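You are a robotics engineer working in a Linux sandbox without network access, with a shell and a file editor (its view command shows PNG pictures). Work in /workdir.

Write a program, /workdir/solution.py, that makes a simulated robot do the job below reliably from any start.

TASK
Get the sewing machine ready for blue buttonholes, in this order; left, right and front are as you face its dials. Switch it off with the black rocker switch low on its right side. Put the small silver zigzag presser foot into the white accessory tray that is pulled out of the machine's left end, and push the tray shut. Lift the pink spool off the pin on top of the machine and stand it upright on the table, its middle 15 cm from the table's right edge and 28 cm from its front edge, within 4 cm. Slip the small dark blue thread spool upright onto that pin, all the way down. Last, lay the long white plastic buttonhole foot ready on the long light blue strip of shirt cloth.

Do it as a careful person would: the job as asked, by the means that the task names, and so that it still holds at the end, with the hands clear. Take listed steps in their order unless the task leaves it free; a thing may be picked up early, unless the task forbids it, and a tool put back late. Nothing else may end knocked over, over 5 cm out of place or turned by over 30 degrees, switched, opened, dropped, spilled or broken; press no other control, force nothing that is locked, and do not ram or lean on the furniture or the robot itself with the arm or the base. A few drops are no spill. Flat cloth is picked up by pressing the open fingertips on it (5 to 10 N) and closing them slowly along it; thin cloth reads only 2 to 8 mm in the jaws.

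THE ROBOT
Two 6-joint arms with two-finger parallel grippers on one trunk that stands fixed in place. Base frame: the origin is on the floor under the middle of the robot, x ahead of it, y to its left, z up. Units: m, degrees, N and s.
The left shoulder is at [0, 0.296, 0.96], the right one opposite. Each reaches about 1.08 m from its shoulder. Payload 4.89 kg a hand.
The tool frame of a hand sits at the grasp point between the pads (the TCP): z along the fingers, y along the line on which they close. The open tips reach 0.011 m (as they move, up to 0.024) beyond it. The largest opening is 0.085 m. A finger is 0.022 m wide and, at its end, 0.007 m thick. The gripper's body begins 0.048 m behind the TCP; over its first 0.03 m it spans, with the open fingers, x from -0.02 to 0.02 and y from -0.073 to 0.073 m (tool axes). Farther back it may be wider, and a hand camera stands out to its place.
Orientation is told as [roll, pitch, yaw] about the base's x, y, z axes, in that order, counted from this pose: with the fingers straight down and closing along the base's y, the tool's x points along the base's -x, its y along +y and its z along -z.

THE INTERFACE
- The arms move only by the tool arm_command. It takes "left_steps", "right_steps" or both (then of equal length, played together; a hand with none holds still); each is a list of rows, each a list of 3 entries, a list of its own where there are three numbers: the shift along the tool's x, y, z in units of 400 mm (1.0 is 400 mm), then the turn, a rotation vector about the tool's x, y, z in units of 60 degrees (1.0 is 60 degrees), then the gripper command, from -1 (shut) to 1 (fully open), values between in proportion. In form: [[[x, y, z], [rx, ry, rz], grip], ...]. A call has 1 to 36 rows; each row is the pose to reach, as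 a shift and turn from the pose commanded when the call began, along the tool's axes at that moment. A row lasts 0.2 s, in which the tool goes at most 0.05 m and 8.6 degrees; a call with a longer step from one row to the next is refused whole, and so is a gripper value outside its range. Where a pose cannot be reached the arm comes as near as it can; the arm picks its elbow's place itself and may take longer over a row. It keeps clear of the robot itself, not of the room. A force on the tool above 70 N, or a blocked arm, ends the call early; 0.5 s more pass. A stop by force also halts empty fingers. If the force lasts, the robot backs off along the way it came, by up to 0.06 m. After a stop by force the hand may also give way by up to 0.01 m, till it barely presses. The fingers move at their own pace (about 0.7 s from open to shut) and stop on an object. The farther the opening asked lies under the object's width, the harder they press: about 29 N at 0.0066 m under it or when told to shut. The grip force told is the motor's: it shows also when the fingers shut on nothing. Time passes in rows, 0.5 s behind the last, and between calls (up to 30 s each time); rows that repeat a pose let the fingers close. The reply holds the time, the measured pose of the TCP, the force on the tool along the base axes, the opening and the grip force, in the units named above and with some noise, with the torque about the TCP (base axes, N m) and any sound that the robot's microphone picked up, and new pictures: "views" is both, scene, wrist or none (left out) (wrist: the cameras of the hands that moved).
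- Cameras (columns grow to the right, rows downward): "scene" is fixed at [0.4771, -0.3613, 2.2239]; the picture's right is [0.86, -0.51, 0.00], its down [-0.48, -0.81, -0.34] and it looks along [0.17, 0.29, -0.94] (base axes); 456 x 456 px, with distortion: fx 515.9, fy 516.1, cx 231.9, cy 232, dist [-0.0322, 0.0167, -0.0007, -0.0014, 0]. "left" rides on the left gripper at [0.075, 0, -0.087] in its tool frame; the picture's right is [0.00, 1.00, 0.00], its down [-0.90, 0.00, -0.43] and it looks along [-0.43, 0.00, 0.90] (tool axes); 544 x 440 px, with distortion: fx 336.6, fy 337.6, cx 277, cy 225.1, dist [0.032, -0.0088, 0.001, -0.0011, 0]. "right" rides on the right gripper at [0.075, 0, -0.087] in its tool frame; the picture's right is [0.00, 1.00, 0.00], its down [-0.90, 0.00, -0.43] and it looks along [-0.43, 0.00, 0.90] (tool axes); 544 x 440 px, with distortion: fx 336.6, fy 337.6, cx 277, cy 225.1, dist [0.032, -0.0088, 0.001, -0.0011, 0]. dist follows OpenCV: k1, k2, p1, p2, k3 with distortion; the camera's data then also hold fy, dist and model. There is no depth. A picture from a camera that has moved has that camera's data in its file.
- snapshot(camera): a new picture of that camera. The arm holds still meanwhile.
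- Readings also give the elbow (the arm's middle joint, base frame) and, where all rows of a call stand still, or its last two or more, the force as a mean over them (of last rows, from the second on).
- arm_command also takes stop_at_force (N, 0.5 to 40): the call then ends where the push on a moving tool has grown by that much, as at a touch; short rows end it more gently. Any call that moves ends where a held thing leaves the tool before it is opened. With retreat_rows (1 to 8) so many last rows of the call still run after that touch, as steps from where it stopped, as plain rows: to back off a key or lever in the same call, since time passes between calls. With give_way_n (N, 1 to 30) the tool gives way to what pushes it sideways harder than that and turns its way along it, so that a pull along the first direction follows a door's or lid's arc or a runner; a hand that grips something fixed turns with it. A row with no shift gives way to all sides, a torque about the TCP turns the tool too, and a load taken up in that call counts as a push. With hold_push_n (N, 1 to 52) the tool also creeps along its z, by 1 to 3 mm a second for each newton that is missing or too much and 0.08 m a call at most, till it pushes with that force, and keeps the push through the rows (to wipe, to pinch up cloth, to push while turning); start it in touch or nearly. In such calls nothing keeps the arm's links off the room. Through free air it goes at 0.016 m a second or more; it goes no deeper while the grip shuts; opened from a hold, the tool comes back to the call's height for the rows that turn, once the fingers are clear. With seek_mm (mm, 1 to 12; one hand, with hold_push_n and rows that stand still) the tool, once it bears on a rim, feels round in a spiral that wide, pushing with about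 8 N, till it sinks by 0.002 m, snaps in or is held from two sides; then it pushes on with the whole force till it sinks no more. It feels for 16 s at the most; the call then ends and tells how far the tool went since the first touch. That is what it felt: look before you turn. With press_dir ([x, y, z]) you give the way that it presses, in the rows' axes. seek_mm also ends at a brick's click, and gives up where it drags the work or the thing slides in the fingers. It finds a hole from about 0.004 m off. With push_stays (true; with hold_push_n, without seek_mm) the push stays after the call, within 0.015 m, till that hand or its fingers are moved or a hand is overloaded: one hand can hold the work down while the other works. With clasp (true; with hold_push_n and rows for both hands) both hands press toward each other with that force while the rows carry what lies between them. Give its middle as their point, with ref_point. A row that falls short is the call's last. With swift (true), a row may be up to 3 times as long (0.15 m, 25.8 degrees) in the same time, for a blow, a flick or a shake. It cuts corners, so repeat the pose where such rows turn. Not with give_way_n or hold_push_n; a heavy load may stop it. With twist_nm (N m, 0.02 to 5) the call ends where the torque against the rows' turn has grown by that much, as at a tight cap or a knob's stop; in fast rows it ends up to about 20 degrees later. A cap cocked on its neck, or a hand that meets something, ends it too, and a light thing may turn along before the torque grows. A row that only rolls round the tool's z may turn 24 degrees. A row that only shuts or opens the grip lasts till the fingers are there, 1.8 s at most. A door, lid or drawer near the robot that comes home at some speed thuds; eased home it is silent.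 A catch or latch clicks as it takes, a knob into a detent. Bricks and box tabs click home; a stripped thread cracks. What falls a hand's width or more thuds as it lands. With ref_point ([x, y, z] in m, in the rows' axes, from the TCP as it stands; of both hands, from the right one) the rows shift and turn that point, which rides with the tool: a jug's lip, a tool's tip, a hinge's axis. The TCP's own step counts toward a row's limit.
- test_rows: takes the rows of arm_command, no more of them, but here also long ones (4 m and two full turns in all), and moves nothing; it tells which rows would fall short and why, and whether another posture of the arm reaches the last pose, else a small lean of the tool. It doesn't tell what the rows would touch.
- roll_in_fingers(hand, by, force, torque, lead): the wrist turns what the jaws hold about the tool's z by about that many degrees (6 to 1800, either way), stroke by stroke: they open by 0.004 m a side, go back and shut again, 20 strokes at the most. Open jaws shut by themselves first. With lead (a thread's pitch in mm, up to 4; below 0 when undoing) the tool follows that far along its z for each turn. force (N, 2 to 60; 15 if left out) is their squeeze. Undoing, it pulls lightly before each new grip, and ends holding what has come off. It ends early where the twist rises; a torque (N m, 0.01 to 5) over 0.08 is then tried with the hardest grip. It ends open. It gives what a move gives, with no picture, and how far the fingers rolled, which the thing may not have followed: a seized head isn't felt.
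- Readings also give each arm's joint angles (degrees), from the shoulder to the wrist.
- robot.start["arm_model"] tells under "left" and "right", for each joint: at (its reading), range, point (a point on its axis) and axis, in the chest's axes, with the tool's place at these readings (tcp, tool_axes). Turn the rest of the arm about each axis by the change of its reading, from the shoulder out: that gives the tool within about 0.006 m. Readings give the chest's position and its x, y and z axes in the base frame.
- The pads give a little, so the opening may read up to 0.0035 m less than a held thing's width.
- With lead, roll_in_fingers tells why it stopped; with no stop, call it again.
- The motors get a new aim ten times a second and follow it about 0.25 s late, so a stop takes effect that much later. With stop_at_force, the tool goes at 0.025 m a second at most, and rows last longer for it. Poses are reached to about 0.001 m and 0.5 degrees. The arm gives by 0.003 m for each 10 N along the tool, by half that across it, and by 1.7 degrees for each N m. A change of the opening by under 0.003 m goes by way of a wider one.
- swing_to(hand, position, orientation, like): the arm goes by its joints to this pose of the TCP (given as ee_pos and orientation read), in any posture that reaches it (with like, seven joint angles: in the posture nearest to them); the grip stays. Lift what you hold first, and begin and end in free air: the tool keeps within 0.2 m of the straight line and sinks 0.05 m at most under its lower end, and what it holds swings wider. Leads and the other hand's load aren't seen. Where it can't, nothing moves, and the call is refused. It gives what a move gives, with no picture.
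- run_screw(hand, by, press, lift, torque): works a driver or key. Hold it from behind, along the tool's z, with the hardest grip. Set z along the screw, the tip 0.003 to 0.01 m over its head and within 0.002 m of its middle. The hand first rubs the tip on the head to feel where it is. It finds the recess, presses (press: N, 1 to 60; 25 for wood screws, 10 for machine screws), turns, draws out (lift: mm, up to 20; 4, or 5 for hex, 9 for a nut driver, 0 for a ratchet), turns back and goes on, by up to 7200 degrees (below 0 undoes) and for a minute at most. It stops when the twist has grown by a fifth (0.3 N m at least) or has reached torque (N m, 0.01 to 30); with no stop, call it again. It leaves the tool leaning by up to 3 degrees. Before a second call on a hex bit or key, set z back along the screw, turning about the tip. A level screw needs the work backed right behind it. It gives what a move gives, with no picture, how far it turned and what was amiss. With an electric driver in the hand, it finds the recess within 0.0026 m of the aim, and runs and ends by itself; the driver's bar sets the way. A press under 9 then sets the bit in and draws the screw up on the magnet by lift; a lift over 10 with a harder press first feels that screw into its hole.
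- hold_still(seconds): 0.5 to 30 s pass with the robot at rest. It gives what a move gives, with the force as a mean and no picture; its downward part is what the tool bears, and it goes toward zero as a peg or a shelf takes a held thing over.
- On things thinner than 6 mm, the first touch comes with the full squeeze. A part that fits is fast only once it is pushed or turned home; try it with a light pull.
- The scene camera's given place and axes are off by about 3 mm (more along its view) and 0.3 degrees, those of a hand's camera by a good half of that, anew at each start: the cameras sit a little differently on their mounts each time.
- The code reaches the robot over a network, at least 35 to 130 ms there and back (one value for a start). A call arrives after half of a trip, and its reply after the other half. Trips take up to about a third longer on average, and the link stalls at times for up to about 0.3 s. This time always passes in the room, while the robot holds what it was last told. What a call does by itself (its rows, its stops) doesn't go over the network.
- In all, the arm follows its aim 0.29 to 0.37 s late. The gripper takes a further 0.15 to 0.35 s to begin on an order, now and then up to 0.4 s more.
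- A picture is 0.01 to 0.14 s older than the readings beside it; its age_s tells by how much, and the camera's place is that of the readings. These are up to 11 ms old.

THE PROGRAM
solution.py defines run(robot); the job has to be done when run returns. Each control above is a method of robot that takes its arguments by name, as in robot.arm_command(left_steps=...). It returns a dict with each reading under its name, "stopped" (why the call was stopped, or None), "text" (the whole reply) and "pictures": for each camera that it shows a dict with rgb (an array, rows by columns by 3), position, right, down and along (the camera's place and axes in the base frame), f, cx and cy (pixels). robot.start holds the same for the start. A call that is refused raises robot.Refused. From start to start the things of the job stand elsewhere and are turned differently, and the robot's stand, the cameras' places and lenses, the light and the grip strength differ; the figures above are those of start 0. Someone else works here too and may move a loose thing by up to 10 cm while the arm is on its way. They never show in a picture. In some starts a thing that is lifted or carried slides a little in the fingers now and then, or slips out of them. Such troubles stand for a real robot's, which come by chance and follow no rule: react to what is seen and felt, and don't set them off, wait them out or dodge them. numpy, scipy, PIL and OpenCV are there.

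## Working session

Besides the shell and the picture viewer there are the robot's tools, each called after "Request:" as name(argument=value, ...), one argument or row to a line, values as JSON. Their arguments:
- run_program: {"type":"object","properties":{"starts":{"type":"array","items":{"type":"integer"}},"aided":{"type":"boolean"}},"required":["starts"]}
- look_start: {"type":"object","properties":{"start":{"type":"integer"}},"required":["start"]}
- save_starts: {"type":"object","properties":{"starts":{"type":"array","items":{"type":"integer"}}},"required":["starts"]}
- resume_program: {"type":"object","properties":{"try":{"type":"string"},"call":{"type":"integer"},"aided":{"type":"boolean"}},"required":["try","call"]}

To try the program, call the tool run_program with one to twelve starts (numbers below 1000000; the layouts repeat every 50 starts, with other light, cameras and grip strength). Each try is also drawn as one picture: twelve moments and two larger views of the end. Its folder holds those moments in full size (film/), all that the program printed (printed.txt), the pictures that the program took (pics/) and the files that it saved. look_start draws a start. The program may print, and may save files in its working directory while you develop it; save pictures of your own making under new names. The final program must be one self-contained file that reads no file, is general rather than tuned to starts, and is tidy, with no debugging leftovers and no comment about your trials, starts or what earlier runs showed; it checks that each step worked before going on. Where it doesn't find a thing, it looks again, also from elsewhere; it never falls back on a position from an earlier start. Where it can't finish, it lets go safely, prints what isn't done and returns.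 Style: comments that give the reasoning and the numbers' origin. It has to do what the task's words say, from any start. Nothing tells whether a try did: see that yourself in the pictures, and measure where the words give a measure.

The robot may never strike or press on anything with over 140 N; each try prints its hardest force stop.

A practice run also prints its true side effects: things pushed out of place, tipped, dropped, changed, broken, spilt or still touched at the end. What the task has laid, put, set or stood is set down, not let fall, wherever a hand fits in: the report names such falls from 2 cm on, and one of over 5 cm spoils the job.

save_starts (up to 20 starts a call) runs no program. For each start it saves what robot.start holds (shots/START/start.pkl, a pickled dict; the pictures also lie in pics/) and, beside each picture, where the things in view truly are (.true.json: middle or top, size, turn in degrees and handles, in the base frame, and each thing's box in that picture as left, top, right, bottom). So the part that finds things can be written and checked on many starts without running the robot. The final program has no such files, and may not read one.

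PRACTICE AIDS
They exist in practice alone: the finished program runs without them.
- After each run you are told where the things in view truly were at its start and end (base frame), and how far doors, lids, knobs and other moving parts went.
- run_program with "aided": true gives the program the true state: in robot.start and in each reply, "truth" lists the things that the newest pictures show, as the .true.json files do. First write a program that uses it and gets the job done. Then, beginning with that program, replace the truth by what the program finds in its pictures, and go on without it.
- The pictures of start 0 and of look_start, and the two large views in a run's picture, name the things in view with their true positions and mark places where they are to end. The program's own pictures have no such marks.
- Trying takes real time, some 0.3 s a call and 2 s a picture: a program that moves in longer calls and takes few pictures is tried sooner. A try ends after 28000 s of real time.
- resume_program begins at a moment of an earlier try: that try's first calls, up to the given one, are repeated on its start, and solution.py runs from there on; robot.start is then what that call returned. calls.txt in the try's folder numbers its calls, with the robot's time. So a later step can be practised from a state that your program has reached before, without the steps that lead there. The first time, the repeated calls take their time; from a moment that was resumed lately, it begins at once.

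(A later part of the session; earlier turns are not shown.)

```bash
cd /workdir; cat src/[0-9]*.py | sed -n 1,520p
```

```text
"""Get the sewing machine ready for blue buttonholes.

Lengths are in metres and angles in degrees. Sizes of the machine and of its parts were measured
on them; where anything stands is found anew in the pictures.
"""
import itertools
import math
from collections import namedtuple

import cv2
import numpy as np
from scipy.ndimage import gaussian_filter1d, grey_closing, map_coordinates
from scipy.optimize import least_squares
from scipy.spatial.transform import Rotation


class Trouble(Exception):
    """A step cannot be carried out or did not work."""


class Unreachable(Trouble):
    """No free way leads there; nothing has moved."""


class Blocked(Trouble):
    """The fingertips have come down on something beside what they were to take, such as a bobbin."""

    def __init__(self, name, balls):
        super().__init__(f"the fingertips met something beside the {name}")
        self.balls = balls


class Slipped(Trouble):
    """What a hand held has left it."""

    def __init__(self, name, place):
        super().__init__(f"the {name} slipped out of the fingers")
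        self.name, self.place = name, place


# ---------------------------------------------------------------------------------------------
# Geometry
# ---------------------------------------------------------------------------------------------

UP = np.array([0.0, 0.0, 1.0])
FINGERS_DOWN = np.diag([-1.0, 1.0, -1.0])   # the tool's axes at orientation [0, 0, 0]


def vec(*values):
    return np.array(values, float)


def unit(v):
    return v / np.linalg.norm(v, axis=-1, keepdims=True)


def heading(azimuth):
    """The level unit vector at this angle from the base's x."""
    return vec(math.cos(math.radians(azimuth)), math.sin(math.radians(azimuth)), 0)


def azimuth_of(v):
    return math.degrees(math.atan2(v[1], v[0]))


def turn(axis, angle):
    """The rotation matrix about the axis 'x', 'y' or 'z'."""
    c, s = math.cos(math.radians(angle)), math.sin(math.radians(angle))
    return np.array({"x": [[1, 0, 0], [0, c, -s], [0, s, c]],
                     "y": [[c, 0, s], [0, 1, 0], [-s, 0, c]],
                     "z": [[c, -s, 0], [s, c, 0], [0, 0, 1]]}[axis], float)


def spin(rotation_vector):
    return Rotation.from_rotvec(rotation_vector, degrees=True).as_matrix()


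def rotation_vector(matrix):
    return Rotation.from_matrix(matrix).as_rotvec(degrees=True)


def tool_axes(tilt, azimuth, roll=0):
    """Fingers lifted by `tilt` from straight down toward `azimuth`. They close along a level
    line, with the camera below them at roll 0 and above them at roll 180."""
    return turn("z", azimuth) @ turn("y", -tilt) @ FINGERS_DOWN @ turn("z", roll)


class Pose(namedtuple("Pose", "p R")):
    """A frame: its origin, and its axes as the columns of R."""

    def __call__(self, local):
        return np.asarray(local, float) @ self.R.T + self.p

    def local(self, points):
        return (np.asarray(points, float) - self.p) @ self.R

    def shifted(self, shift):
        return Pose(self.p + shift, self.R)

    def raised(self, height):
        return self.shifted(height * UP)

    def backed(self, distance):
        return self.shifted(-distance * self.R[:, 2])

    def __matmul__(self, inner):
        return Pose(self(inner.p), self.R @ inner.R)

    def inverse(self):
        return Pose(-self.p @ self.R, self.R.T)

    @property
    def yaw(self):
        return azimuth_of(self.R[:, 0])


def level_pose(x, y, z, yaw):
    return Pose(vec(x, y, z), turn("z", yaw))


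def grid(xs, ys, z=0.0):
    """Points at one height, indexed by x and y."""
    return np.stack(np.broadcast_arrays(np.asarray(xs, float)[:, None], np.asarray(ys, float), z), axis=-1)


def putting(tool_point, place, axes):
    """The tool pose with these axes that brings a point riding with the tool to `place`."""
    return Pose(place - axes @ tool_point, axes)


# ---------------------------------------------------------------------------------------------
# Pictures, and fitting the outline of a known thing to them
# ---------------------------------------------------------------------------------------------

class Picture:
    """A picture with its camera's pose (x right, y down, z along the view)."""

    def __init__(self, data, mount_error=None):
        self.rgb = np.asarray(data["rgb"], np.float32)
        axes = np.column_stack([data["right"], data["down"], data["along"]])
        self.camera = Pose(np.array(data["position"], float), Rotation.from_matrix(axes).as_matrix())
        self.mount_error = mount_error or Pose(np.zeros(3), np.eye(3))
        self.camera = self.camera @ self.mount_error
        self.focal = vec(data["f"], data.get("fy", data["f"]))
        self.centre = vec(data["cx"], data["cy"])
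        self.distortion = np.array(data.get("dist", np.zeros(5)), float)
        self.size = vec(*self.rgb.shape[1::-1])
        self.grey = self.rgb.mean(axis=2)
        self.shade = np.sqrt(self.grey)   # the grain is about even in this, and dark edges count more
        self.free = np.ones(self.grey.shape, np.uint8)   # 0 where the own hand is in the way

    def pixels(self, points, camera=None):
        """Where points of the base frame show."""
        seen = (camera or self.camera).local(points)
        depth = np.maximum(seen[..., 2], 1e-3)
        # The distortion's polynomial folds back far outside the picture, hence the clipping.
        x, y = np.clip(seen[..., 0] / depth, -1.5, 1.5), np.clip(seen[..., 1] / depth, -1.5, 1.5)
        k1, k2, p1, p2, k3 = self.distortion
        r2 = x * x + y * y
        radial = 1 + r2 * (k1 + r2 * (k2 + r2 * k3))
        bent = np.stack([x * radial + 2 * p1 * x * y + p2 * (r2 + 2 * x * x),
                         y * radial + 2 * p2 * x * y + p1 * (r2 + 2 * y * y)], axis=-1)
        return bent * self.focal + self.centre

    def rays(self, pixels):
        pixels = np.asarray(pixels, float)
        flat = cv2.undistortPoints(((pixels - self.centre) / self.focal).reshape(-1, 1, 2),
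                                   np.eye(3), self.distortion).reshape(pixels.shape)
        return np.concatenate([flat, np.ones_like(flat[..., :1])], axis=-1) @ self.camera.R.T

    def on_plane(self, pixels, point, normal=UP):
        """Where the pixels' rays meet the plane through `point`."""
        rays = self.rays(pixels)
        return self.camera.p + rays * ((point - self.camera.p) @ normal / (rays @ normal))[..., None]

    def hide(self, points, camera=None):
        """Mark the hull of these points as not showing what lies behind them."""
        cv2.fillConvexPoly(self.free, cv2.convexHull(np.int32(self.pixels(points, camera)).reshape(-1, 2)), 0)

    def shows(self, points, camera=None):
        return nearest(self.free, self.pixels(points, camera)) > 0

    def ratio(self, a, b):
        """The logarithm of the ratio of two colour channels (0 red, 1 green, 2 blue). It does not
        change with the brightness, and a colour cast only shifts it."""
        smooth = cv2.GaussianBlur(self.rgb, (0, 0), 0.8) + 6   # the 6 quiets the grain in black
        return np.log(smooth[..., a] / smooth[..., b])

    def purple(self):
        """The panel reads about 0.5 in red and 0.1 in blue over green; wood is as red but lacks the
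        blue, and the machine's white stays under 0.2 in both."""
        red, blue = self.ratio(0, 1), self.ratio(2, 1)
        return (red + blue > 0.3) & (red > 0.15) & (blue > -0.12)


def nearest(channel, pixels):
    """The channel's values at these pixels; 0 outside the picture."""
    column, row = np.rint(pixels[..., 0]).astype(int), np.rint(pixels[..., 1]).astype(int)
    inside = (column >= 0) & (column < channel.shape[1]) & (row >= 0) & (row < channel.shape[0])
    return channel[row * inside, column * inside] * inside


def sample(channel, pixels):
    return map_coordinates(channel, [pixels[..., 1], pixels[..., 0]], order=1, mode="nearest")


def disc(radius):
    return cv2.getStructuringElement(cv2.MORPH_ELLIPSE, (2 * radius + 1,) * 2)


def edge(a, b, bright, count):
    """Samples of the straight edge from a to b. Each is three points: one on the edge, one just
    farther along it and one just beside it, in the direction `bright`."""
    a, b = np.array(a, float), np.array(b, float)
    at = a + np.linspace(0, 1, count)[:, None] * (b - a)
    return np.stack([at, at + 1e-4 * unit(b - a), at + 1e-4 * unit(np.array(bright, float))], axis=1)


def rim(radius, z, angles, bright_inside=True):
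    """Samples of a level circle round the z axis, in the form that `edge` gives."""
    angles = np.radians(angles)
    out = np.stack([np.cos(angles), np.sin(angles), np.zeros_like(angles)], axis=1)
    at = radius * out + z * UP
    return np.stack([at, at + 1e-4 * np.cross(UP, out), at + (-1e-4 if bright_inside else 1e-4) * out], axis=1)


def directions(samples):
    """The places of projected edge samples, and unit vectors along them and to their bright side."""
    at = samples[:, 0]
    along = unit(samples[:, 1] - at + 1e-12)
    normal = along[:, ::-1] * [1, -1]
    return at, along, normal * np.sign(np.sum(normal * (samples[:, 2] - at), axis=1))[:, None]


def step_across(channel, samples, width):
    """How much brighter it is `width` pixels to the bright side of each sample than to the other."""
    at, _, normal = directions(samples)
    return sample(channel, at + width * normal) - sample(channel, at - width * normal)


def find_edges(channel, samples, reach, contrast):
    """Search `reach` pixels to both sides of each projected sample for the steepest rise toward
    its bright side. Gives the places, the normals and which samples showed a rise of `contrast`."""
    at, along, normal = directions(samples)
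    offsets = np.arange(-reach - 2, reach + 2.1, 0.5)
    line = at[:, None] + offsets[:, None] * normal[:, None]
    profile = np.mean([sample(channel, line + k * along[:, None]) for k in (-1, 0, 1)], axis=0)
    # With this smoothing a sharp step of height h gives a slope of about h / 4 a sample.
    rise = 4 * gaussian_filter1d(profile, 1.3, axis=1, order=1)[:, 3:-3]
    rows, peak = np.arange(len(at)), np.argmax(rise[:, 1:-1], axis=1) + 1
    before, top, after = rise[rows, peak - 1], rise[rows, peak], rise[rows, peak + 1]
    shift = 0.5 * (before - after) / np.minimum(before - 2 * top + after, -1e-9)
    place = at + (offsets[peak + 3] + 0.5 * np.clip(shift, -1, 1))[:, None] * normal
    inside = np.all((place >= 2) & (place <= vec(*channel.shape[::-1]) - 3), axis=1)
    return place, normal, inside & (top >= np.maximum(before, after)) & (top > contrast)


Fit = namedtuple("Fit", "values support")


def fit_outline(views, start, spread, reaches, tolerance=1.0):
    """Move an outline till it lies on the pictures' edges.

    views:   (channel, contrast, function from the parameters to projected edge samples)
    spread:  how far each parameter is expected to be off; it holds those that the edges don't fix
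    reaches: search widths in pixels, coarse to fine
    Gives the parameters and the share of the samples that end within `tolerance` of an edge."""
    start, spread = np.array(start, float), np.array(spread, float)
    steps = np.zeros(len(start))
    for reach in reaches:
        found = [find_edges(channel, outline(start + steps * spread), reach, contrast)
                 for channel, contrast, outline in views]

        def misses(trial):
            return np.concatenate([np.sum((outline(start + trial * spread)[:, 0] - place) * normal, axis=1)[seen]
                                   for (_, _, outline), (place, normal, seen) in zip(views, found)])

        # Cauchy's loss lets edges of other things, which some samples catch, count for little.
        steps = least_squares(lambda trial: np.r_[misses(trial), 0.3 * trial], steps,
                              loss="cauchy", f_scale=max(0.4, reach / 5), max_nfev=30).x
    total = sum(len(seen) for _, _, seen in found)
    return Fit(start + steps * spread, np.sum(np.abs(misses(steps)) < tolerance) / total)


# ---------------------------------------------------------------------------------------------
# The arms: reach, and clearance from the room
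# ---------------------------------------------------------------------------------------------

WIDEST = 0.085
FINGER_HALF_WIDTH = 0.011
FINGER_THICKNESS = 0.0075
MIRROR = np.diag([1.0, -1.0, 1.0])


def tip_length(opening):
    """How far the fingertips reach beyond the TCP. They swing on links of 57.5 mm, which gives
    the 11 mm (open) and 24 mm (shut) of the robot's data."""
    return math.sqrt(0.0575 ** 2 - (opening / 2 - 0.0057) ** 2) - 0.033


def gripper_balls(opening):
    """Balls (x, y, z, radius; tool frame) that cover the hand: first the pads, then the rest."""
    tip, half = tip_length(opening), opening / 2
    pads = [(x, side * (half + 0.004), tip - back, 0.004)
            for side in (-1, 1) for x in (-0.007, 0.007) for back in (0.004, 0.016, 0.03)]
    rest = [(0, 0, -0.11, 0.04), (-0.04, 0, -0.115, 0.022), (0.08, 0, -0.095, 0.026), (0.055, 0, -0.12, 0.015)]
    for side in (-1, 1):
        rest += [(0, side * 0.058, -0.072, 0.016), (0, side * 0.018, -0.085, 0.028)]
        for x in (-1, 1):
            rest += [(x * 0.013, side * (half + 0.0075), tip - 0.0445, 0.0065),
                     (x * 0.013, side * (half / 2 + 0.01), tip / 2 - 0.06, 0.0065),
                     (x * 0.008, side * (half + 0.0255), tip - 0.051, 0.0065)]
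    return np.array(pads), np.array(rest)


class Arm:
    """Closed-form kinematics of one arm, with the elbow up and the wrist as at the start.

    The lengths come from robot.start["arm_model"]. The left arm is the right one's mirror image."""

    def __init__(self, start, side):
        model = start["arm_model"][side]
        joints = [0, 1, 3, 4, 5, 6]   # the third of the seven readings is not a joint
        self.mirror = MIRROR if side == "left" else np.eye(3)
        points = (np.array(model["point"])[joints] + start["chest position"]) @ self.mirror
        tcp = (np.array(model["tcp"]) + start["chest position"]) @ self.mirror
        across = heading(model["at"][0] + 90)
        self.shoulder = points[0]
        self.limits = np.array(model["range"], float)[joints]
        self.limits[4, 1] = 125   # bent farther, the wrist swings the open fingers close under the forearm

        def in_plane(v):
            return np.linalg.norm(v - (v @ across) * across)

        self.upper, self.fore = in_plane(points[2] - points[1]), in_plane(points[3] - points[2])
        self.offset = (points[4] - points[0]) @ across
        tool_z = np.array(model["tool_axes"][2]) @ self.mirror
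        self.hand = (tcp - points[4]) @ tool_z
        self.link = np.linalg.norm(tcp - self.hand * tool_z - points[4])

    def joints(self, pose, spare=0.006):
        """The joint angles for a pose, or None. `spare` of the stretch is kept, as the model is
        good to 6 mm only."""
        axes = self.mirror @ pose.R @ self.mirror
        tool_x, tool_z = axes[:, 0], axes[:, 2]
        wrist = pose.p @ self.mirror - self.hand * tool_z - self.shoulder
        far = math.hypot(wrist[0], wrist[1])
        if far < self.offset + 0.1:
            return None
        pan = azimuth_of(wrist) - math.degrees(math.asin(self.offset / far))
        out, across = heading(pan), heading(pan + 90)
        z_out, z_across, z_up = tool_z @ out, tool_z @ across, tool_z[2]
        level = math.hypot(z_out, z_up)
        if level < 0.26:   # within 15 degrees of the wrist's dead point
            return None
        link_out, link_up = -z_up / level, z_out / level
        a, b = wrist @ out - self.link * link_out, wrist[2] - self.link * link_up
        stretch = math.hypot(a, b)
        if not 0.2 < stretch < self.upper + self.fore - spare:
            return None
        elbow = math.acos((stretch ** 2 - self.upper ** 2 - self.fore ** 2) / (2 * self.upper * self.fore))
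        lift = math.atan2(a, b) - math.atan2(self.fore * math.sin(elbow), self.upper + self.fore * math.cos(elbow))
        back = -(link_out * out + link_up * UP)
        roll = math.atan2(-(back @ axes[:, 1]), back @ tool_x)
        angles = np.degrees([math.radians(pan), lift, elbow, lift + elbow + math.atan2(link_up, link_out),
                             math.acos(z_across), roll])
        within = (angles > self.limits[:, 0] + 2) & (angles < self.limits[:, 1] - 2)
        return angles if within.all() else None

    def chain(self, angles):
        """The tool's pose and balls (x, y, z, radius) along the links, for these joint angles."""
        pan, lift, elbow, pitch, bend, roll = angles
        out, across = heading(pan), heading(pan + 90)

        def leaning(angle):
            return math.sin(math.radians(angle)) * out + math.cos(math.radians(angle)) * UP

        at_elbow = self.shoulder + self.upper * leaning(lift)
        at_pitch = at_elbow + self.fore * leaning(lift + elbow)
        link = leaning(lift + elbow - pitch + 90)
        at_bend = at_pitch + self.offset * across
        at_roll = at_bend + self.link * link
        tool_z = math.cos(math.radians(bend)) * across + math.sin(math.radians(bend)) * leaning(lift + elbow - pitch + 180)
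        tool_x = -math.cos(math.radians(roll)) * link - math.sin(math.radians(roll)) * np.cross(tool_z, link)
        axes = np.column_stack([tool_x, np.cross(tool_z, tool_x), tool_z])
        inner = self.offset * across
        tubes = [(self.shoulder + inner, at_elbow + inner, 0.065, 5), (at_elbow, at_pitch, 0.05, 6),
                 (at_pitch - 0.02 * across, at_bend, 0.045, 4), (at_bend - 0.02 * link, at_roll, 0.045, 4),
                 (at_roll - 0.02 * tool_z, at_roll + 0.1 * tool_z, 0.042, 4)]
        balls = np.vstack([np.c_[np.linspace(a, b, n) @ self.mirror, np.full(n, r)] for a, b, r, n in tubes])
        return Pose((at_roll + self.hand * tool_z) @ self.mirror, self.mirror @ axes @ self.mirror), balls


def box_gaps(balls, boxes, frame):
    """The gap of each ball to each box (rows of x, y and z limits in `frame`)."""
    centres = frame.local(balls[:, :3])[:, None]
    outside = np.maximum(boxes[:, 0::2] - centres, centres - boxes[:, 1::2])
    return np.linalg.norm(np.maximum(outside, 0), axis=2) + np.minimum(outside.max(axis=2), 0) - balls[:, 3:]


def ball_gaps(balls, others):
    return np.linalg.norm(balls[:, None, :3] - others[:, :3], axis=2) - balls[:, 3:] - others[:, 3]


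# ---------------------------------------------------------------------------------------------
# The workplace
# ---------------------------------------------------------------------------------------------
# The machine's frame has its origin on the floor under the spool pin, x toward the machine's back
# and y to its left. The table's frame lies on the floor under its front right corner, with the
# same directions. So z is the height above the floor in both.

TABLE_Z = 0.76
PIN_SEAT_Z, PIN_TIP_Z, PIN_RADIUS = 1.054, 1.114, 0.0025
SWITCH_OFF = vec(-0.046, -0.0765, 0.8115)   # the middle of the rocker's lower half, marked O
TRAY_TRAVEL = 0.1
TRAY_TOP_Z, BIN_FLOOR_Z = 0.845, 0.782
TRAY_SHUT_Y = 0.285                         # the tray's end face
BIN_X, BIN_Y = (-0.062, -0.02), (0.241, 0.335)   # pulled out

TOP_X, TOP_Y = (-0.085, 0.03), (-0.072, 0.222)   # the machine's flat top, round the pin

SPOOL_RADIUS, SPOOL_HEIGHT = 0.015, 0.054
SPOOL_MIDDLE = SPOOL_HEIGHT / 2 * UP
FLANGE, HOLE_RADIUS = 0.002, 0.0039

MACHINE_BOXES = np.array([
    [*TOP_X, *TOP_Y, 0.915, 1.052],                     # head
    [-0.085, 0.03, -0.072, 0.205, TABLE_Z, 0.915],      # pillar, needle and presser bar
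    [-0.105, -0.08, -0.055, 0.16, 0.855, 1.035],        # dials
    [-0.089, -0.08, 0.16, 0.215, 0.93, 0.99],           # keys
    [-0.097, 0.03, -0.072, 0.222, TABLE_Z, 0.845],      # bed
    [-0.097, 0.025, 0.2, 0.29, TABLE_Z, 0.78],          # base plate
    [-0.063, 0.023, 0.2, 0.236, TABLE_Z, TRAY_TOP_Z],   # free arm
    [-0.065, 0.02, -0.1, -0.07, 0.955, 1.04],           # hand wheel
    [-0.052, -0.036, -0.04, -0.015, 1.05, 1.075],       # bobbin winder
    [-0.012, 0.008, 0.09, 0.15, 1.05, 1.068],           # thread guides
    [-0.012, 0.06, -0.16, -0.07, 0.4, 0.826],           # leads
    [0.28, 1.0, -2.0, 2.0, 0.0, 3.0],                   # back wall
    [-2.0, 1.0, -2.0, -0.78, 0.0, 3.0],                 # side wall
    [0.03, 0.3, 0.29, 1.5, 1.3, 1.4],                   # shelf
    [0.15, 0.3, 0.42, 0.62, 0.9, 1.3],                  # lamp
    [0.11, 0.3, 0.24, 1.5, TABLE_Z, 0.9],               # thread rack and jars
    [-0.25, 0.3, 0.58, 1.5, TABLE_Z, 0.8],              # other sewing things
])
TRAY_BOXES = np.array([                                 # pulled out
    [-0.092, -0.0625, 0.221, 0.385, TABLE_Z, TRAY_TOP_Z],   # front cover
    [-0.092, 0.018, 0.335, 0.389, TABLE_Z, TRAY_TOP_Z],     # end cap with its grip
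    [-0.02, -0.016, 0.236, 0.34, TABLE_Z, 0.806],           # the bin's back wall
])
TABLE_BOX = np.array([[-0.56, 0.28, -0.08, 1.6, 0.65, TABLE_Z]])
ROBOT_BOXES = np.array([[-0.15, 0.17, -0.56, 0.56, 0.0, 0.8], [-0.15, 0.02, -0.05, 0.05, 0.8, 2.0]])   # plate, mast
BASE = level_pose(0, 0, 0, 0)


class Room:
    """What the arms have to keep clear of."""

    def __init__(self):
        self.machine = None   # the frames, once they are found
        self.table = None
        self.tray_out = TRAY_TRAVEL
        self.pin_radius = SPOOL_RADIUS   # with what is on it
        self.things = {}      # balls (x, y, z, radius) round the loose things, by name

    def boxes(self, ignore=()):
        tray = TRAY_BOXES + (self.tray_out - TRAY_TRAVEL) * vec(0, 0, 1, 1, 0, 0)
        pin = np.r_[self.pin_radius * vec(-1, 1, -1, 1), PIN_SEAT_Z, PIN_TIP_Z]
        return np.vstack([MACHINE_BOXES] + [box for name, box in (("tray", tray), ("pin", pin)) if name not in ignore])

    def gap(self, pads, rest, ignore=()):
        """The least gap between the balls and the room. The pads may come down to the table."""
        if self.machine is None:
            return 1.0
        balls = np.vstack([pads, rest])
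        gaps = [box_gaps(balls, self.boxes(ignore), self.machine).min(), box_gaps(rest, TABLE_BOX, self.machine).min(initial=1)]
        gaps += [ball_gaps(balls, thing).min() for name, thing in self.things.items() if name not in ignore]
        return min(gaps)

    def in_sight(self, eye, points):
        """Which of the points the machine does not hide from `eye`."""
        eye = self.machine.local(eye)
        rays = self.machine.local(points) - eye
        rays[rays == 0] = 1e-9
        clear = np.ones(points.shape[:-1], bool)
        for box in self.boxes():
            low, high = (box[0::2] - eye) / rays, (box[1::2] - eye) / rays
            clear &= np.minimum(low, high).max(axis=-1).clip(min=0) > np.maximum(low, high).min(axis=-1).clip(max=1)
        return clear


# ---------------------------------------------------------------------------------------------
# Moving a hand
# ---------------------------------------------------------------------------------------------

MAX_ROWS, MAX_TURN = 36, 140      # for one call; the turn stays well under a half one
ROW_SHIFT, ROW_TURN = 0.04, 7.0   # a little under the 0.05 m and 8.6 degrees that a row may have
FEEL_SHIFT = 0.0015               # a stop acts 0.3 s late: rows this short overshoot by about 2 mm
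TRAVEL_GAP = 0.025
NO_LOAD = np.zeros((0, 4))
CRUISE_Z = TABLE_Z + SPOOL_HEIGHT + 0.006   # nothing loose on the table is taller

# The hand camera in the tool's frame, as the robot's data give it.
CAMERA_MOUNT = Pose(vec(0.075, 0, -0.0875), turn("y", -25.55) @ turn("z", 90))


def between(a, b, share):
    return Pose(a.p + share * (b.p - a.p), spin(share * rotation_vector(b.R @ a.R.T)) @ a.R)


def angle_between(a, b):
    return np.linalg.norm(rotation_vector(b.R @ a.R.T))


def rows_between(a, b):
    return max(np.linalg.norm(b.p - a.p) / ROW_SHIFT, angle_between(a, b) / ROW_TURN)


def eased(length):
    """Shares of a way that is `length` full rows long, with a gentle start and end."""
    count = math.ceil(length) + (2 if length > 1.5 else 1)
```

```bash
cd /workdir; cat src/[0-9]*.py | sed -n 520,960p
```

```text
    count = math.ceil(length) + (2 if length > 1.5 else 1)
    speed = np.minimum(np.minimum(np.arange(count) + 0.7, np.arange(count)[::-1] + 0.7), 2.0)
    return np.cumsum(speed) / speed.sum()


def hide_fingers(picture, opening):
    """Each finger shows as its pad and, below that in the picture, its links."""
    tip, half = tip_length(opening), opening / 2
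    pad = [(x, half + y, tip + z) for x in (-0.012, 0.012)
           for y, z in ((-0.0005, 0.0005), (0.007, 0.0005), (-0.0005, -0.039), (0.012, -0.025), (0.018, -0.039))]
    links = [(x, half + y, tip + z) for x in (-0.015, 0.02)
             for y, z in ((0.001, -0.039), (0.031, -0.044), (0.05, -0.075), (0, -0.075))]
    for part, side in itertools.product((pad, links), (np.eye(3), MIRROR)):
        picture.hide(part @ side, CAMERA_MOUNT @ picture.mount_error)


class Hand:
    def __init__(self, robot, side, room):
        self.robot, self.side, self.room = robot, side, room
        self.arm = Arm(robot.start, side)
        self.other = None
        self.grip = 1.0
        self.holding = None            # the name of what it holds,
        self.held = None               # that thing's frame in the tool's,
        self.load = NO_LOAD            # and balls round it
        self.clicked = False           # whether a click was heard in the last move
        self.mount_error = None
        self.open_view = self.developed(robot.start, WIDEST)   # tells what the open fingers hide
        self.read(robot.start)
        self.aim = self.pose           # the pose last commanded, from which the next rows count

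    def read(self, reply):
        turned = Rotation.from_euler("xyz", reply[self.side + "_orientation"], degrees=True)
        self.pose = Pose(np.array(reply[self.side + "_ee_pos"], float), turned.as_matrix() @ FINGERS_DOWN)
        self.angles = np.delete(np.array(reply[self.side + "_joint angles"], float), 2)
        self.opening = reply[self.side + "_opening"]
        self.force = np.array(reply[self.side + "_contact_force"], float)

    def hold(self, name, held=None):
        self.holding, self.held = name, held
        self.load = thing_balls(name, held) if name else NO_LOAD

    # ----- what is free -----

    def balls(self, angles, opening):
        """The balls of the pads (with the load), of the rest of the hand and of the links."""
        pose, links = self.arm.chain(angles)
        pads, rest = gripper_balls(opening)
        pads = np.vstack([pads, self.load])
        return np.c_[pose(pads[:, :3]), pads[:, 3]], np.c_[pose(rest[:, :3]), rest[:, 3]], links

    def under_tips(self):
        """Balls just under both fingertips; which of the two has met something is not felt."""
        pads = self.balls(self.angles, self.opening)[0]
        tips = pads[pads[:, 2] < pads[:, 2].min() + 0.003]
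        return tips - 2 * tips[:, 3:] * np.r_[UP, 0]

    def gap_at(self, angles, opening=None, ignore=(), cruising=False):
        pads, rest, links = self.balls(angles, self.opening if opening is None else opening)
        balls = np.vstack([pads, rest, links])
        # The upper arm (the links' first five balls) is always near the robot's own plate.
        gaps = [self.room.gap(pads, np.vstack([rest, links]), ignore),
                box_gaps(np.vstack([pads, rest, links[5:]]), ROBOT_BOXES, BASE).min(),
                ball_gaps(np.vstack([pads, rest]), links[:10]).min()]
        if "other arm" not in ignore:
            gaps.append(ball_gaps(balls, np.vstack(self.other.balls(self.other.angles, WIDEST))).min() - 0.02)
        if cruising:
            gaps.append(np.min(balls[:, 2] - balls[:, 3]) - CRUISE_Z + TRAVEL_GAP)
        return min(gaps)

    def gap(self, poses, opening=None, ignore=()):
        """The least gap over these poses; -1 if one is out of reach."""
        joints = [self.arm.joints(pose) for pose in poses]
        if any(j is None for j in joints) or np.abs(np.diff(joints, axis=0)).max(initial=0) > 90:
            return -1.0
        return min(self.gap_at(j, opening, ignore) for j in joints)

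    def is_free(self, stations, need):
        """Whether straight moves through these poses keep this gap. It is checked every centimetre."""
        way = [between(a, b, share) for a, b in zip(stations, stations[1:])
               for share in np.linspace(0, 1, 2 + int(4 * rows_between(a, b)))]
        return all(self.gap(pair) > need for pair in zip(way, way[1:]))

    def effort(self, pose):
        """How far the joints have to turn to get there."""
        return np.abs((self.arm.joints(pose) - self.angles) * [2, 2, 1.5, 1, 1, 0.5]).sum()

    # ----- moves -----

    def rows(self, poses):
        rows, last = [], np.zeros(3)
        for pose in poses:
            turned = rotation_vector(self.aim.R.T @ pose.R)
            # Past half a turn the rotation vector has to grow on, not jump to the opposite way round.
            last = turned - 360 * unit(turned) if np.linalg.norm(turned - last) > 180 else turned
            rows.append([(self.aim.local(pose.p) / 0.4).tolist(), (last / 60).tolist(), self.grip])
        return {self.side + "_steps": rows}

    def play(self, poses, **options):
        """Go through the poses, one a row. Gives why the robot stopped early, or None."""
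        self.clicked = False
        while poses:
            count = min([MAX_ROWS] + [k + 1 for k, pose in enumerate(poses) if angle_between(self.aim, pose) > MAX_TURN])
            part, poses = poses[:count], poses[count:]
            reply = self.robot.arm_command(**self.rows(part), **options)
            self.read(reply)
            short = np.linalg.norm(self.pose.p - part[-1].p) > 0.012
            stopped = reply["stopped"] or ("short of its aim" if short else None)
            # The tool rests up to 2 mm off its aim, differently each time. So the aim is reckoned on
            # and only drawn a little toward the reading, unless a stop has changed it.
            self.aim = between(part[-1], self.pose, 1 if stopped else 0.25)
            self.clicked |= "heard: click" in reply["text"]
            lost = "left the tool" in (stopped or "")
            if self.holding and (lost or self.opening < 0.002):
                name = self.holding
                self.hold(None)
                raise Slipped(name, self.pose.p)
            if lost:   # late news of a slip that the opening has told already: go on from the nearest row
                poses = part[np.argmin([rows_between(self.aim, pose) for pose in part]):] + poses
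            elif stopped:
                return stopped
        return None

    def free_move(self, poses):
        stopped = self.play(poses)
        if stopped or np.linalg.norm(self.force) > 20:
            raise Trouble(f"the {self.side} arm met something ({stopped or 'it feels a push'})")

    def line(self, target):
        """Go straight to a pose through free air."""
        self.free_move([between(self.aim, target, share) for share in eased(rows_between(self.aim, target))])

    def settle(self, target, within):
        """Go to a pose and take out what is left of the error. The next move keeps the correction."""
        self.line(target)
        for _ in range(4):
            self.aim = between(self.aim, self.pose, 0.7)
            if np.linalg.norm(target.p - self.pose.p) < within:
                break
            self.line(target)

    def feel(self, target, force, row_shift=FEEL_SHIFT):
        """Go slowly toward a pose. Tells whether a touch of this force ended the move."""
        count = max(2, math.ceil(np.linalg.norm(target.p - self.aim.p) / row_shift))
        stopped = self.play([between(self.aim, target, (k + 1) / count) for k in range(count)], stop_at_force=force)
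        if stopped and "as much as was asked" not in stopped:
            raise Trouble(f"the {self.side} arm met something ({stopped})")
        return stopped is not None

    def seek_down(self):
        """Bear down lightly, feel round for a hole and sink into it."""
        self.play([self.aim] * 3, hold_push_n=4, seek_mm=5, press_dir=(self.aim.R.T @ -UP).tolist())
        self.aim = self.pose

    def slide(self, shift):
        """From a touch, move level by this shift, bearing down lightly all the way."""
        shares = np.r_[0, np.linspace(0, 1, 1 + round(np.linalg.norm(shift) / 0.004))]
        self.play([self.aim.shifted(share * shift) for share in shares], hold_push_n=3, press_dir=(self.aim.R.T @ -UP).tolist())
        self.aim = self.pose

    def open_to(self, opening):
        grip = float(np.clip(2 * opening / WIDEST - 1, -1, 1))
        if grip != self.grip:
            self.grip = grip
            if self.play([self.aim]):   # a stop halts the fingers on their way
                self.play([self.aim])

    def let_go(self, opening):
        self.hold(None)
        self.open_to(opening)

    def route(self, goal):
        """Joint angles from here to `goal` between which straight joint moves are free."""
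        here = self.arm.joints(self.aim, spare=0)
        here = self.angles if here is None else here
        there = self.arm.joints(goal)
        if there is None:
            raise Unreachable(f"the {self.side} arm cannot reach there")
        ends = [self.gap_at(j, cruising=True) for j in (here, there)]

        def free(a, b):
            for j in np.linspace(a, b, math.ceil(np.abs(b - a).max() / 2.5) + 2):
                # Close to a tight end the way can only be as wide as it is there.
                need = min([TRAVEL_GAP] + [gap - 0.003 + 0.0005 * np.abs(j - end).max()
                                           for gap, end in zip(ends, (here, there))])
                if self.gap_at(j, cruising=True) < need:
                    return False
            return True

        def lifted(pose, other):
            """Stations over a pose: straight up, drawn toward the robot, or level with the other end."""
            home = unit((self.arm.shoulder @ self.arm.mirror - pose.p) * [1, 1, 0])
            shifts = [up * UP + back * home for back in (0, 0.1, 0.2) for up in (0, 0.05, 0.12, 0.22) if up or back]
            shifts += [(other.p[2] - pose.p[2] + up) * UP for up in (0, 0.05) if other.p[2] > pose.p[2]]
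            return [j for j in (self.arm.joints(pose.shifted(s)) for s in shifts) if j is not None]

        outs = [here] + [j for j in lifted(self.pose, goal) if free(here, j)]
        ins = [there] + [j for j in lifted(goal, self.pose) if free(j, there)]
        ways = sorted((np.array([here, a, b, there]) for a in outs for b in ins),
                      key=lambda way: np.linalg.norm(np.diff(way, axis=0), axis=1).sum())
        for way in ways:
            if free(way[1], way[2]):
                return way
        raise Unreachable(f"no free way for the {self.side} arm")

    def travel(self, goal):
        """Go to a pose by a free way. It is laid out in joint angles, so that no joint meets its limit."""
        way = self.route(goal)
        fine = np.vstack([np.linspace(a, b, math.ceil(np.abs(b - a).max()) + 1, endpoint=False)
                          for a, b in zip(way, way[1:])] + [way[-1]])
        poses = [self.arm.chain(j)[0] for j in fine]
        rows = np.cumsum([0] + [max(rows_between(a, b), np.abs(step).max() / 9, 1e-9)
                                for a, b, step in zip(poses, poses[1:], np.diff(fine, axis=0))])
        at = eased(rows[-1]) * rows[-1]
        poses = [self.arm.chain(j)[0] for j in np.column_stack([np.interp(at, rows, c) for c in fine.T])]
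        if "fall short" in self.robot.test_rows(**self.rows(poses[::math.ceil(len(poses) / MAX_ROWS)]))["text"]:
            raise Unreachable(f"the {self.side} arm cannot follow the way")
        self.free_move(poses)

    def carry_low(self, goals):
        """Go to one of the goals, and give its index. If there is a free way close over the table, straight
        or with one bend, take that: what slips from so low comes to no harm."""
        bends = [np.zeros(3)] + [r * heading(a) for r in (0.05, 0.1) for a in range(0, 360, 45)]
        for bend, (index, goal), early in itertools.product(bends, enumerate(goals), (0.5, 0.0, 1.0)):
            # The hand turns the way round that its first and last joints allow.
            rough = (self.arm.joints(goal) - self.angles) @ vec(1, 0, 0, 0, 0, -1) * np.linalg.det(self.arm.mirror)
            turned = rough + (azimuth_of(goal.R[:, 1]) - azimuth_of(self.aim.R[:, 1]) - rough + 180) % 360 - 180
            middle = Pose((self.aim.p + goal.p) / 2 + bend, turn("z", early * turned) @ self.aim.R)
            if self.is_free([self.aim, middle, goal], np.clip(min(self.gap([self.aim]), self.gap([goal])) - 0.002, 0, 0.008)):
                self.line(middle)
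                self.line(goal)
                return index
        self.carry_high(goals[0].raised(CRUISE_Z - TABLE_Z))
        self.line(goals[0])
        return 0

    def carry_high(self, goal):
        """Lift the load over all that lies on the table, and go to a pose by any free way."""
        above = self.aim.raised(CRUISE_Z - TABLE_Z)
        if self.gap([above]) > 0:
            self.line(above)
        self.travel(goal)

    def hoist(self, ways, goal):
        """Carry the load low to the foot of one of the ways, and along that to the goal."""
        if ways:
            for pose in ways[self.carry_low([way[0] for way in ways])][1:]:
                self.line(pose)
        else:
            self.carry_high(goal)

    def park(self):
        """Wait high up, in front of the own shoulder and turned a little outward."""
        for pan in (-20, -8, 5):
            angles = vec(pan, -20, 95, 75, 90, pan)
            if self.gap_at(angles, ignore=("other arm",)) > 0.05:
                break
        if np.abs(angles - self.angles).max() > 3:
            self.travel(self.arm.chain(angles)[0])

    # ----- the camera -----

    def developed(self, reply, opening):
        picture = Picture(reply["pictures"][self.side], self.mount_error)
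        hide_fingers(picture, opening)
        return picture

    def picture(self):
        """A new picture. The first that shows the open fingers clearly also tells how the camera sits."""
        reply = self.robot.snapshot(camera=self.side)
        if self.mount_error is None and self.opening > WIDEST - 0.002:
            self.mount_error = find_mount_error(Picture(reply["pictures"][self.side]))
        return self.developed(reply, self.opening)

    def viewpoint(self, points, distance, toward):
        """A free pose that shows the points, above the fingers in the picture if it can be, from
        about the direction `toward`."""
        options = []
        for tilt, azimuth, roll, off in itertools.product(range(-20, 81, 10), range(-90, 91, 15), (0, 180), (14, 22)):
            axes = tool_axes(tilt, azimuth, roll)
            sight = turn("y", -off)[:, 2]
            error = math.degrees(math.acos(np.clip(-axes @ sight @ toward, -1, 1)))
            pose = putting(CAMERA_MOUNT.p + distance * sight, points.mean(axis=0), axes)
            if error < 30 and self.arm.joints(pose, spare=0.015) is not None:
                camera = pose @ CAMERA_MOUNT
                shown = self.open_view.shows(points, camera) & self.room.in_sight(camera.p, points)
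                # A degree off the direction weighs as much as 15 degrees of joint travel or 1 % hidden.
                options.append((15 * error + self.effort(pose) - 1500 * shown.mean(), len(options), pose))
        for _, _, pose in sorted(options):
            if self.gap_at(self.arm.joints(pose), WIDEST, cruising=True) > TRAVEL_GAP:
                return pose
        raise Unreachable(f"the {self.side} hand finds no place to look from")

    def look(self, points, distance, toward=UP):
        self.open_to(WIDEST)
        self.travel(self.viewpoint(np.reshape(points, (-1, 3)), distance, toward))
        return self.picture()


# ---------------------------------------------------------------------------------------------
# Seeing the hand camera's mount, the machine and the table
# ---------------------------------------------------------------------------------------------

def finger_edges():
    """Edges of the wide open fingers in the tool's frame, measured in the hand cameras' pictures."""
    edges = []
    for s in (-1, 1):
        edges += [edge((-0.011, s * 0.04274, -0.025), (-0.011, s * 0.04274, 0.004), (0, -s, 0), 10),
                  edge((-0.011, s * 0.0435, -0.0262), (-0.011, s * 0.0455, -0.0262), (0, 0, -1), 4),
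                  edge((0.011, s * 0.0447, -0.0264), (0.011, s * 0.0477, -0.0264), (0, 0, 1), 4),
                  edge((0.011, s * 0.0441, -0.025), (0.011, s * 0.0441, 0.004), (0, s, 0), 10),
                  edge((0.011, s * 0.04926, -0.025), (0.011, s * 0.04926, -0.001), (0, -s, 0), 10),
                  edge((-0.006, s * 0.0427, 0.011), (0.005, s * 0.0427, 0.011), (0, -s, 0), 6),
                  edge((0.009, s * 0.0433, 0.0104), (0.009, s * 0.0445, 0.0104), (0, 0, 1), 4)]
    return np.concatenate(edges)


def find_mount_error(picture):
    """How the camera sits off its given place (by up to 4 mm), told by where the open fingers show."""
    edges = finger_edges()

    def error(values):
        return Pose(values[:3], spin(values[3:]))

    def outline(values):
        return picture.pixels(edges, CAMERA_MOUNT @ error(values))

    # The fingers are about 0.1 m from the camera, where 4 mm make 14 pixels.
    shifts = [vec(x, y, 0, 0, 0, 0) for x, y in itertools.product(np.arange(-0.0048, 0.005, 0.0006), repeat=2)]
    start = max(shifts, key=lambda values: step_across(picture.shade, outline(values), 1.5).clip(max=2).sum())
    fit = fit_outline([(picture.shade, 0.5, outline)], start, [0.001, 0.001, 0.002, 0.15, 0.15, 0.15], [5, 3, 2], 0.6)
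    return error(fit.values) if fit.support > 0.6 else None


# The outline of the purple L round the dials, in the machine's frame.
PANEL_X = -0.081
PANEL_EDGES = np.concatenate([
    edge((PANEL_X, 0.115, 1.0395), (PANEL_X, -0.05, 1.0395), (0, 0, 1), 24),
    edge((PANEL_X, 0.1235, 0.985), (PANEL_X, 0.1235, 1.031), (0, 1, 0), 10),
    edge((PANEL_X, 0.115, 0.9755), (PANEL_X, 0.032, 0.9755), (0, 0, -1), 12),
    edge((PANEL_X, 0.0174, 0.897), (PANEL_X, 0.0174, 0.962), (0, 1, 0), 12),
    edge((PANEL_X, 0.009, 0.8876), (PANEL_X, -0.05, 0.8876), (0, 0, -1), 10),
    edge((PANEL_X, -0.0585, 0.897), (PANEL_X, -0.0585, 1.031), (0, -1, 0), 22)])


def find_machine(pictures):
    """The machine's frame, from pictures that show its front."""
    # Search all that the arms could reach for purple just inside the L and white just outside it.
    # The white dials and lettering inside begin 6 mm from its edge.
    at, outward = PANEL_EDGES[::2, 0], unit(PANEL_EDGES[::2, 2] - PANEL_EDGES[::2, 0])
    probes = np.stack([at - 0.003 * outward, at + 0.01 * outward])
    places = np.array(list(itertools.product(np.arange(0.55, 1.2, 0.006), np.arange(-0.5, 0.5, 0.006), [0])))
    purples = [cv2.GaussianBlur(picture.purple().astype(np.float32), (0, 0), 1.5) for picture in pictures]
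    best = (0, None)
    for yaw in range(-24, 25, 8):
        points = places[:, None, None] + probes @ turn("z", yaw).T
        score = 0
        for picture, purple in zip(pictures, purples):
            found = nearest(purple, picture.pixels(points)).mean(axis=2)
            score = score + found[:, 0] - found[:, 1]
        if score.max() > best[0]:
            best = (score.max(), level_pose(*places[score.argmax()], yaw))
    return fit_machine(pictures, best[1], [8, 5, 3, 2]) if best[0] > 0.25 else None


def fit_machine(pictures, guess, reaches):
    def frame(values):
        return level_pose(values[0], values[1], 0, values[2])

    views = []
    for picture in pictures:
        shown = PANEL_EDGES[picture.shows(guess(PANEL_EDGES[:, 0]))]
        if len(shown):
            views.append((picture.shade, 0.8, lambda values, p=picture, e=shown: p.pixels(frame(values)(e))))
    fit = fit_outline(views, [*guess.p[:2], guess.yaw], [0.01, 0.01, 5], reaches)
    return frame(fit.values) if fit.support > 0.6 else None


class Colours:
    """Masks of the things' colours. They are judged against the table's wood in the same picture,
    which takes out the camera's brightness and colour cast."""

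    def __init__(self, picture, machine):
        pixels = picture.pixels(machine(grid(np.arange(-0.5, -0.1, 0.01), np.arange(-0.06, 0.9, 0.01), TABLE_Z)))
        pixels = pixels[nearest(picture.free, pixels) > 0]
        if len(pixels) < 10:   # the bare front of the table is out of view
            pixels = np.argwhere(picture.free)[::50, ::-1]
        # The wood is the darker part of what shows there.
        greys = sample(picture.grey, pixels)
        pixels = pixels[greys <= 1.5 * np.percentile(greys, 20)]
        blue, red = picture.ratio(2, 0), picture.ratio(0, 1)
        self.light = picture.grey / np.median(sample(picture.grey, pixels))
        bluer, redder = blue - np.median(sample(blue, pixels)), red - np.median(sample(red, pixels))
        # Against the wood, the cloth reads 0.5 to 0.65 bluer and white plastic under 0.35; white
        # that is clipped reads as no colour at all.
        self.cloth = (bluer > 0.4) & (blue > 0.04) & (self.light > 1.7)
        self.white = (self.light > 2.0) & ~self.cloth & (redder < 0.25)
        self.thread = {PINK: redder > 0.3, BLUE: bluer > 0.85}   # they read about 0.6 and 1.1


def find_table(pictures, machine):
    """The table's frame, from pictures taken at different places over it.

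    An edge is a straight step in brightness that falls on the same line at the table's height in
    two pictures; the floor's joints and shadows lie deeper and do not."""
    bare = [picture.free & ~cv2.dilate(np.uint8(Colours(picture, machine).cloth), np.ones((9, 9))) for picture in pictures]

    def strongest(axis, offsets, spans):
        best = (0.0, None)
        for yaw in np.arange(-4, 4.1, 0.5):
            frame = machine @ level_pose(0, 0, TABLE_Z, yaw)
            points = frame(offsets[:, None, None] * np.eye(3)[axis] + spans[:, None] * np.eye(3)[1 - axis])
            steps = []
            for picture, usable in zip(pictures, bare):
                pixels = picture.pixels(points)
                shade = np.ma.array(sample(picture.shade, pixels), mask=nearest(usable, pixels) == 0)
                step = shade[4:] - shade[:-4]
                # The median passes over whatever lies along a part of the line; 18 cm of it must show.
                steps.append(np.abs(np.ma.median(step, axis=1).filled(0)) * (step.count(axis=1) >= 18))
            second = np.sort(steps, axis=0)[-2]
            if second.max() > best[0]:
                best = (second.max(), frame.R[:, axis], frame(offsets[second.argmax() + 2] * np.eye(3)[axis]))
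        return best

    # The machine stands at the table's back and near its right end. The robot's own plate is about
    # as high as the table, so the search begins 4 cm ahead of that.
    nearest_x = max(-0.7, ROBOT_BOXES[0, 1] + 0.04 - machine.p[0])
    front = strongest(0, np.arange(nearest_x, -0.25, 0.001), np.arange(-0.05, 0.5, 0.01))
    right = strongest(1, np.arange(-0.3, 0.0, 0.001), np.arange(-0.45, -0.1, 0.01))
    if min(front[0], right[0]) < 0.3:
        return None
    x, y = np.linalg.solve([front[1][:2], right[1][:2]], [front[1] @ front[2], right[1] @ right[2]])
    return level_pose(x, y, 0, azimuth_of(front[1]))


# ---------------------------------------------------------------------------------------------
# Seeing the rocker and the tray
# ---------------------------------------------------------------------------------------------

def find_rocker(picture, machine):
    """The place of the rocker's O and whether the machine is on, from a slanted view; or None."""
```

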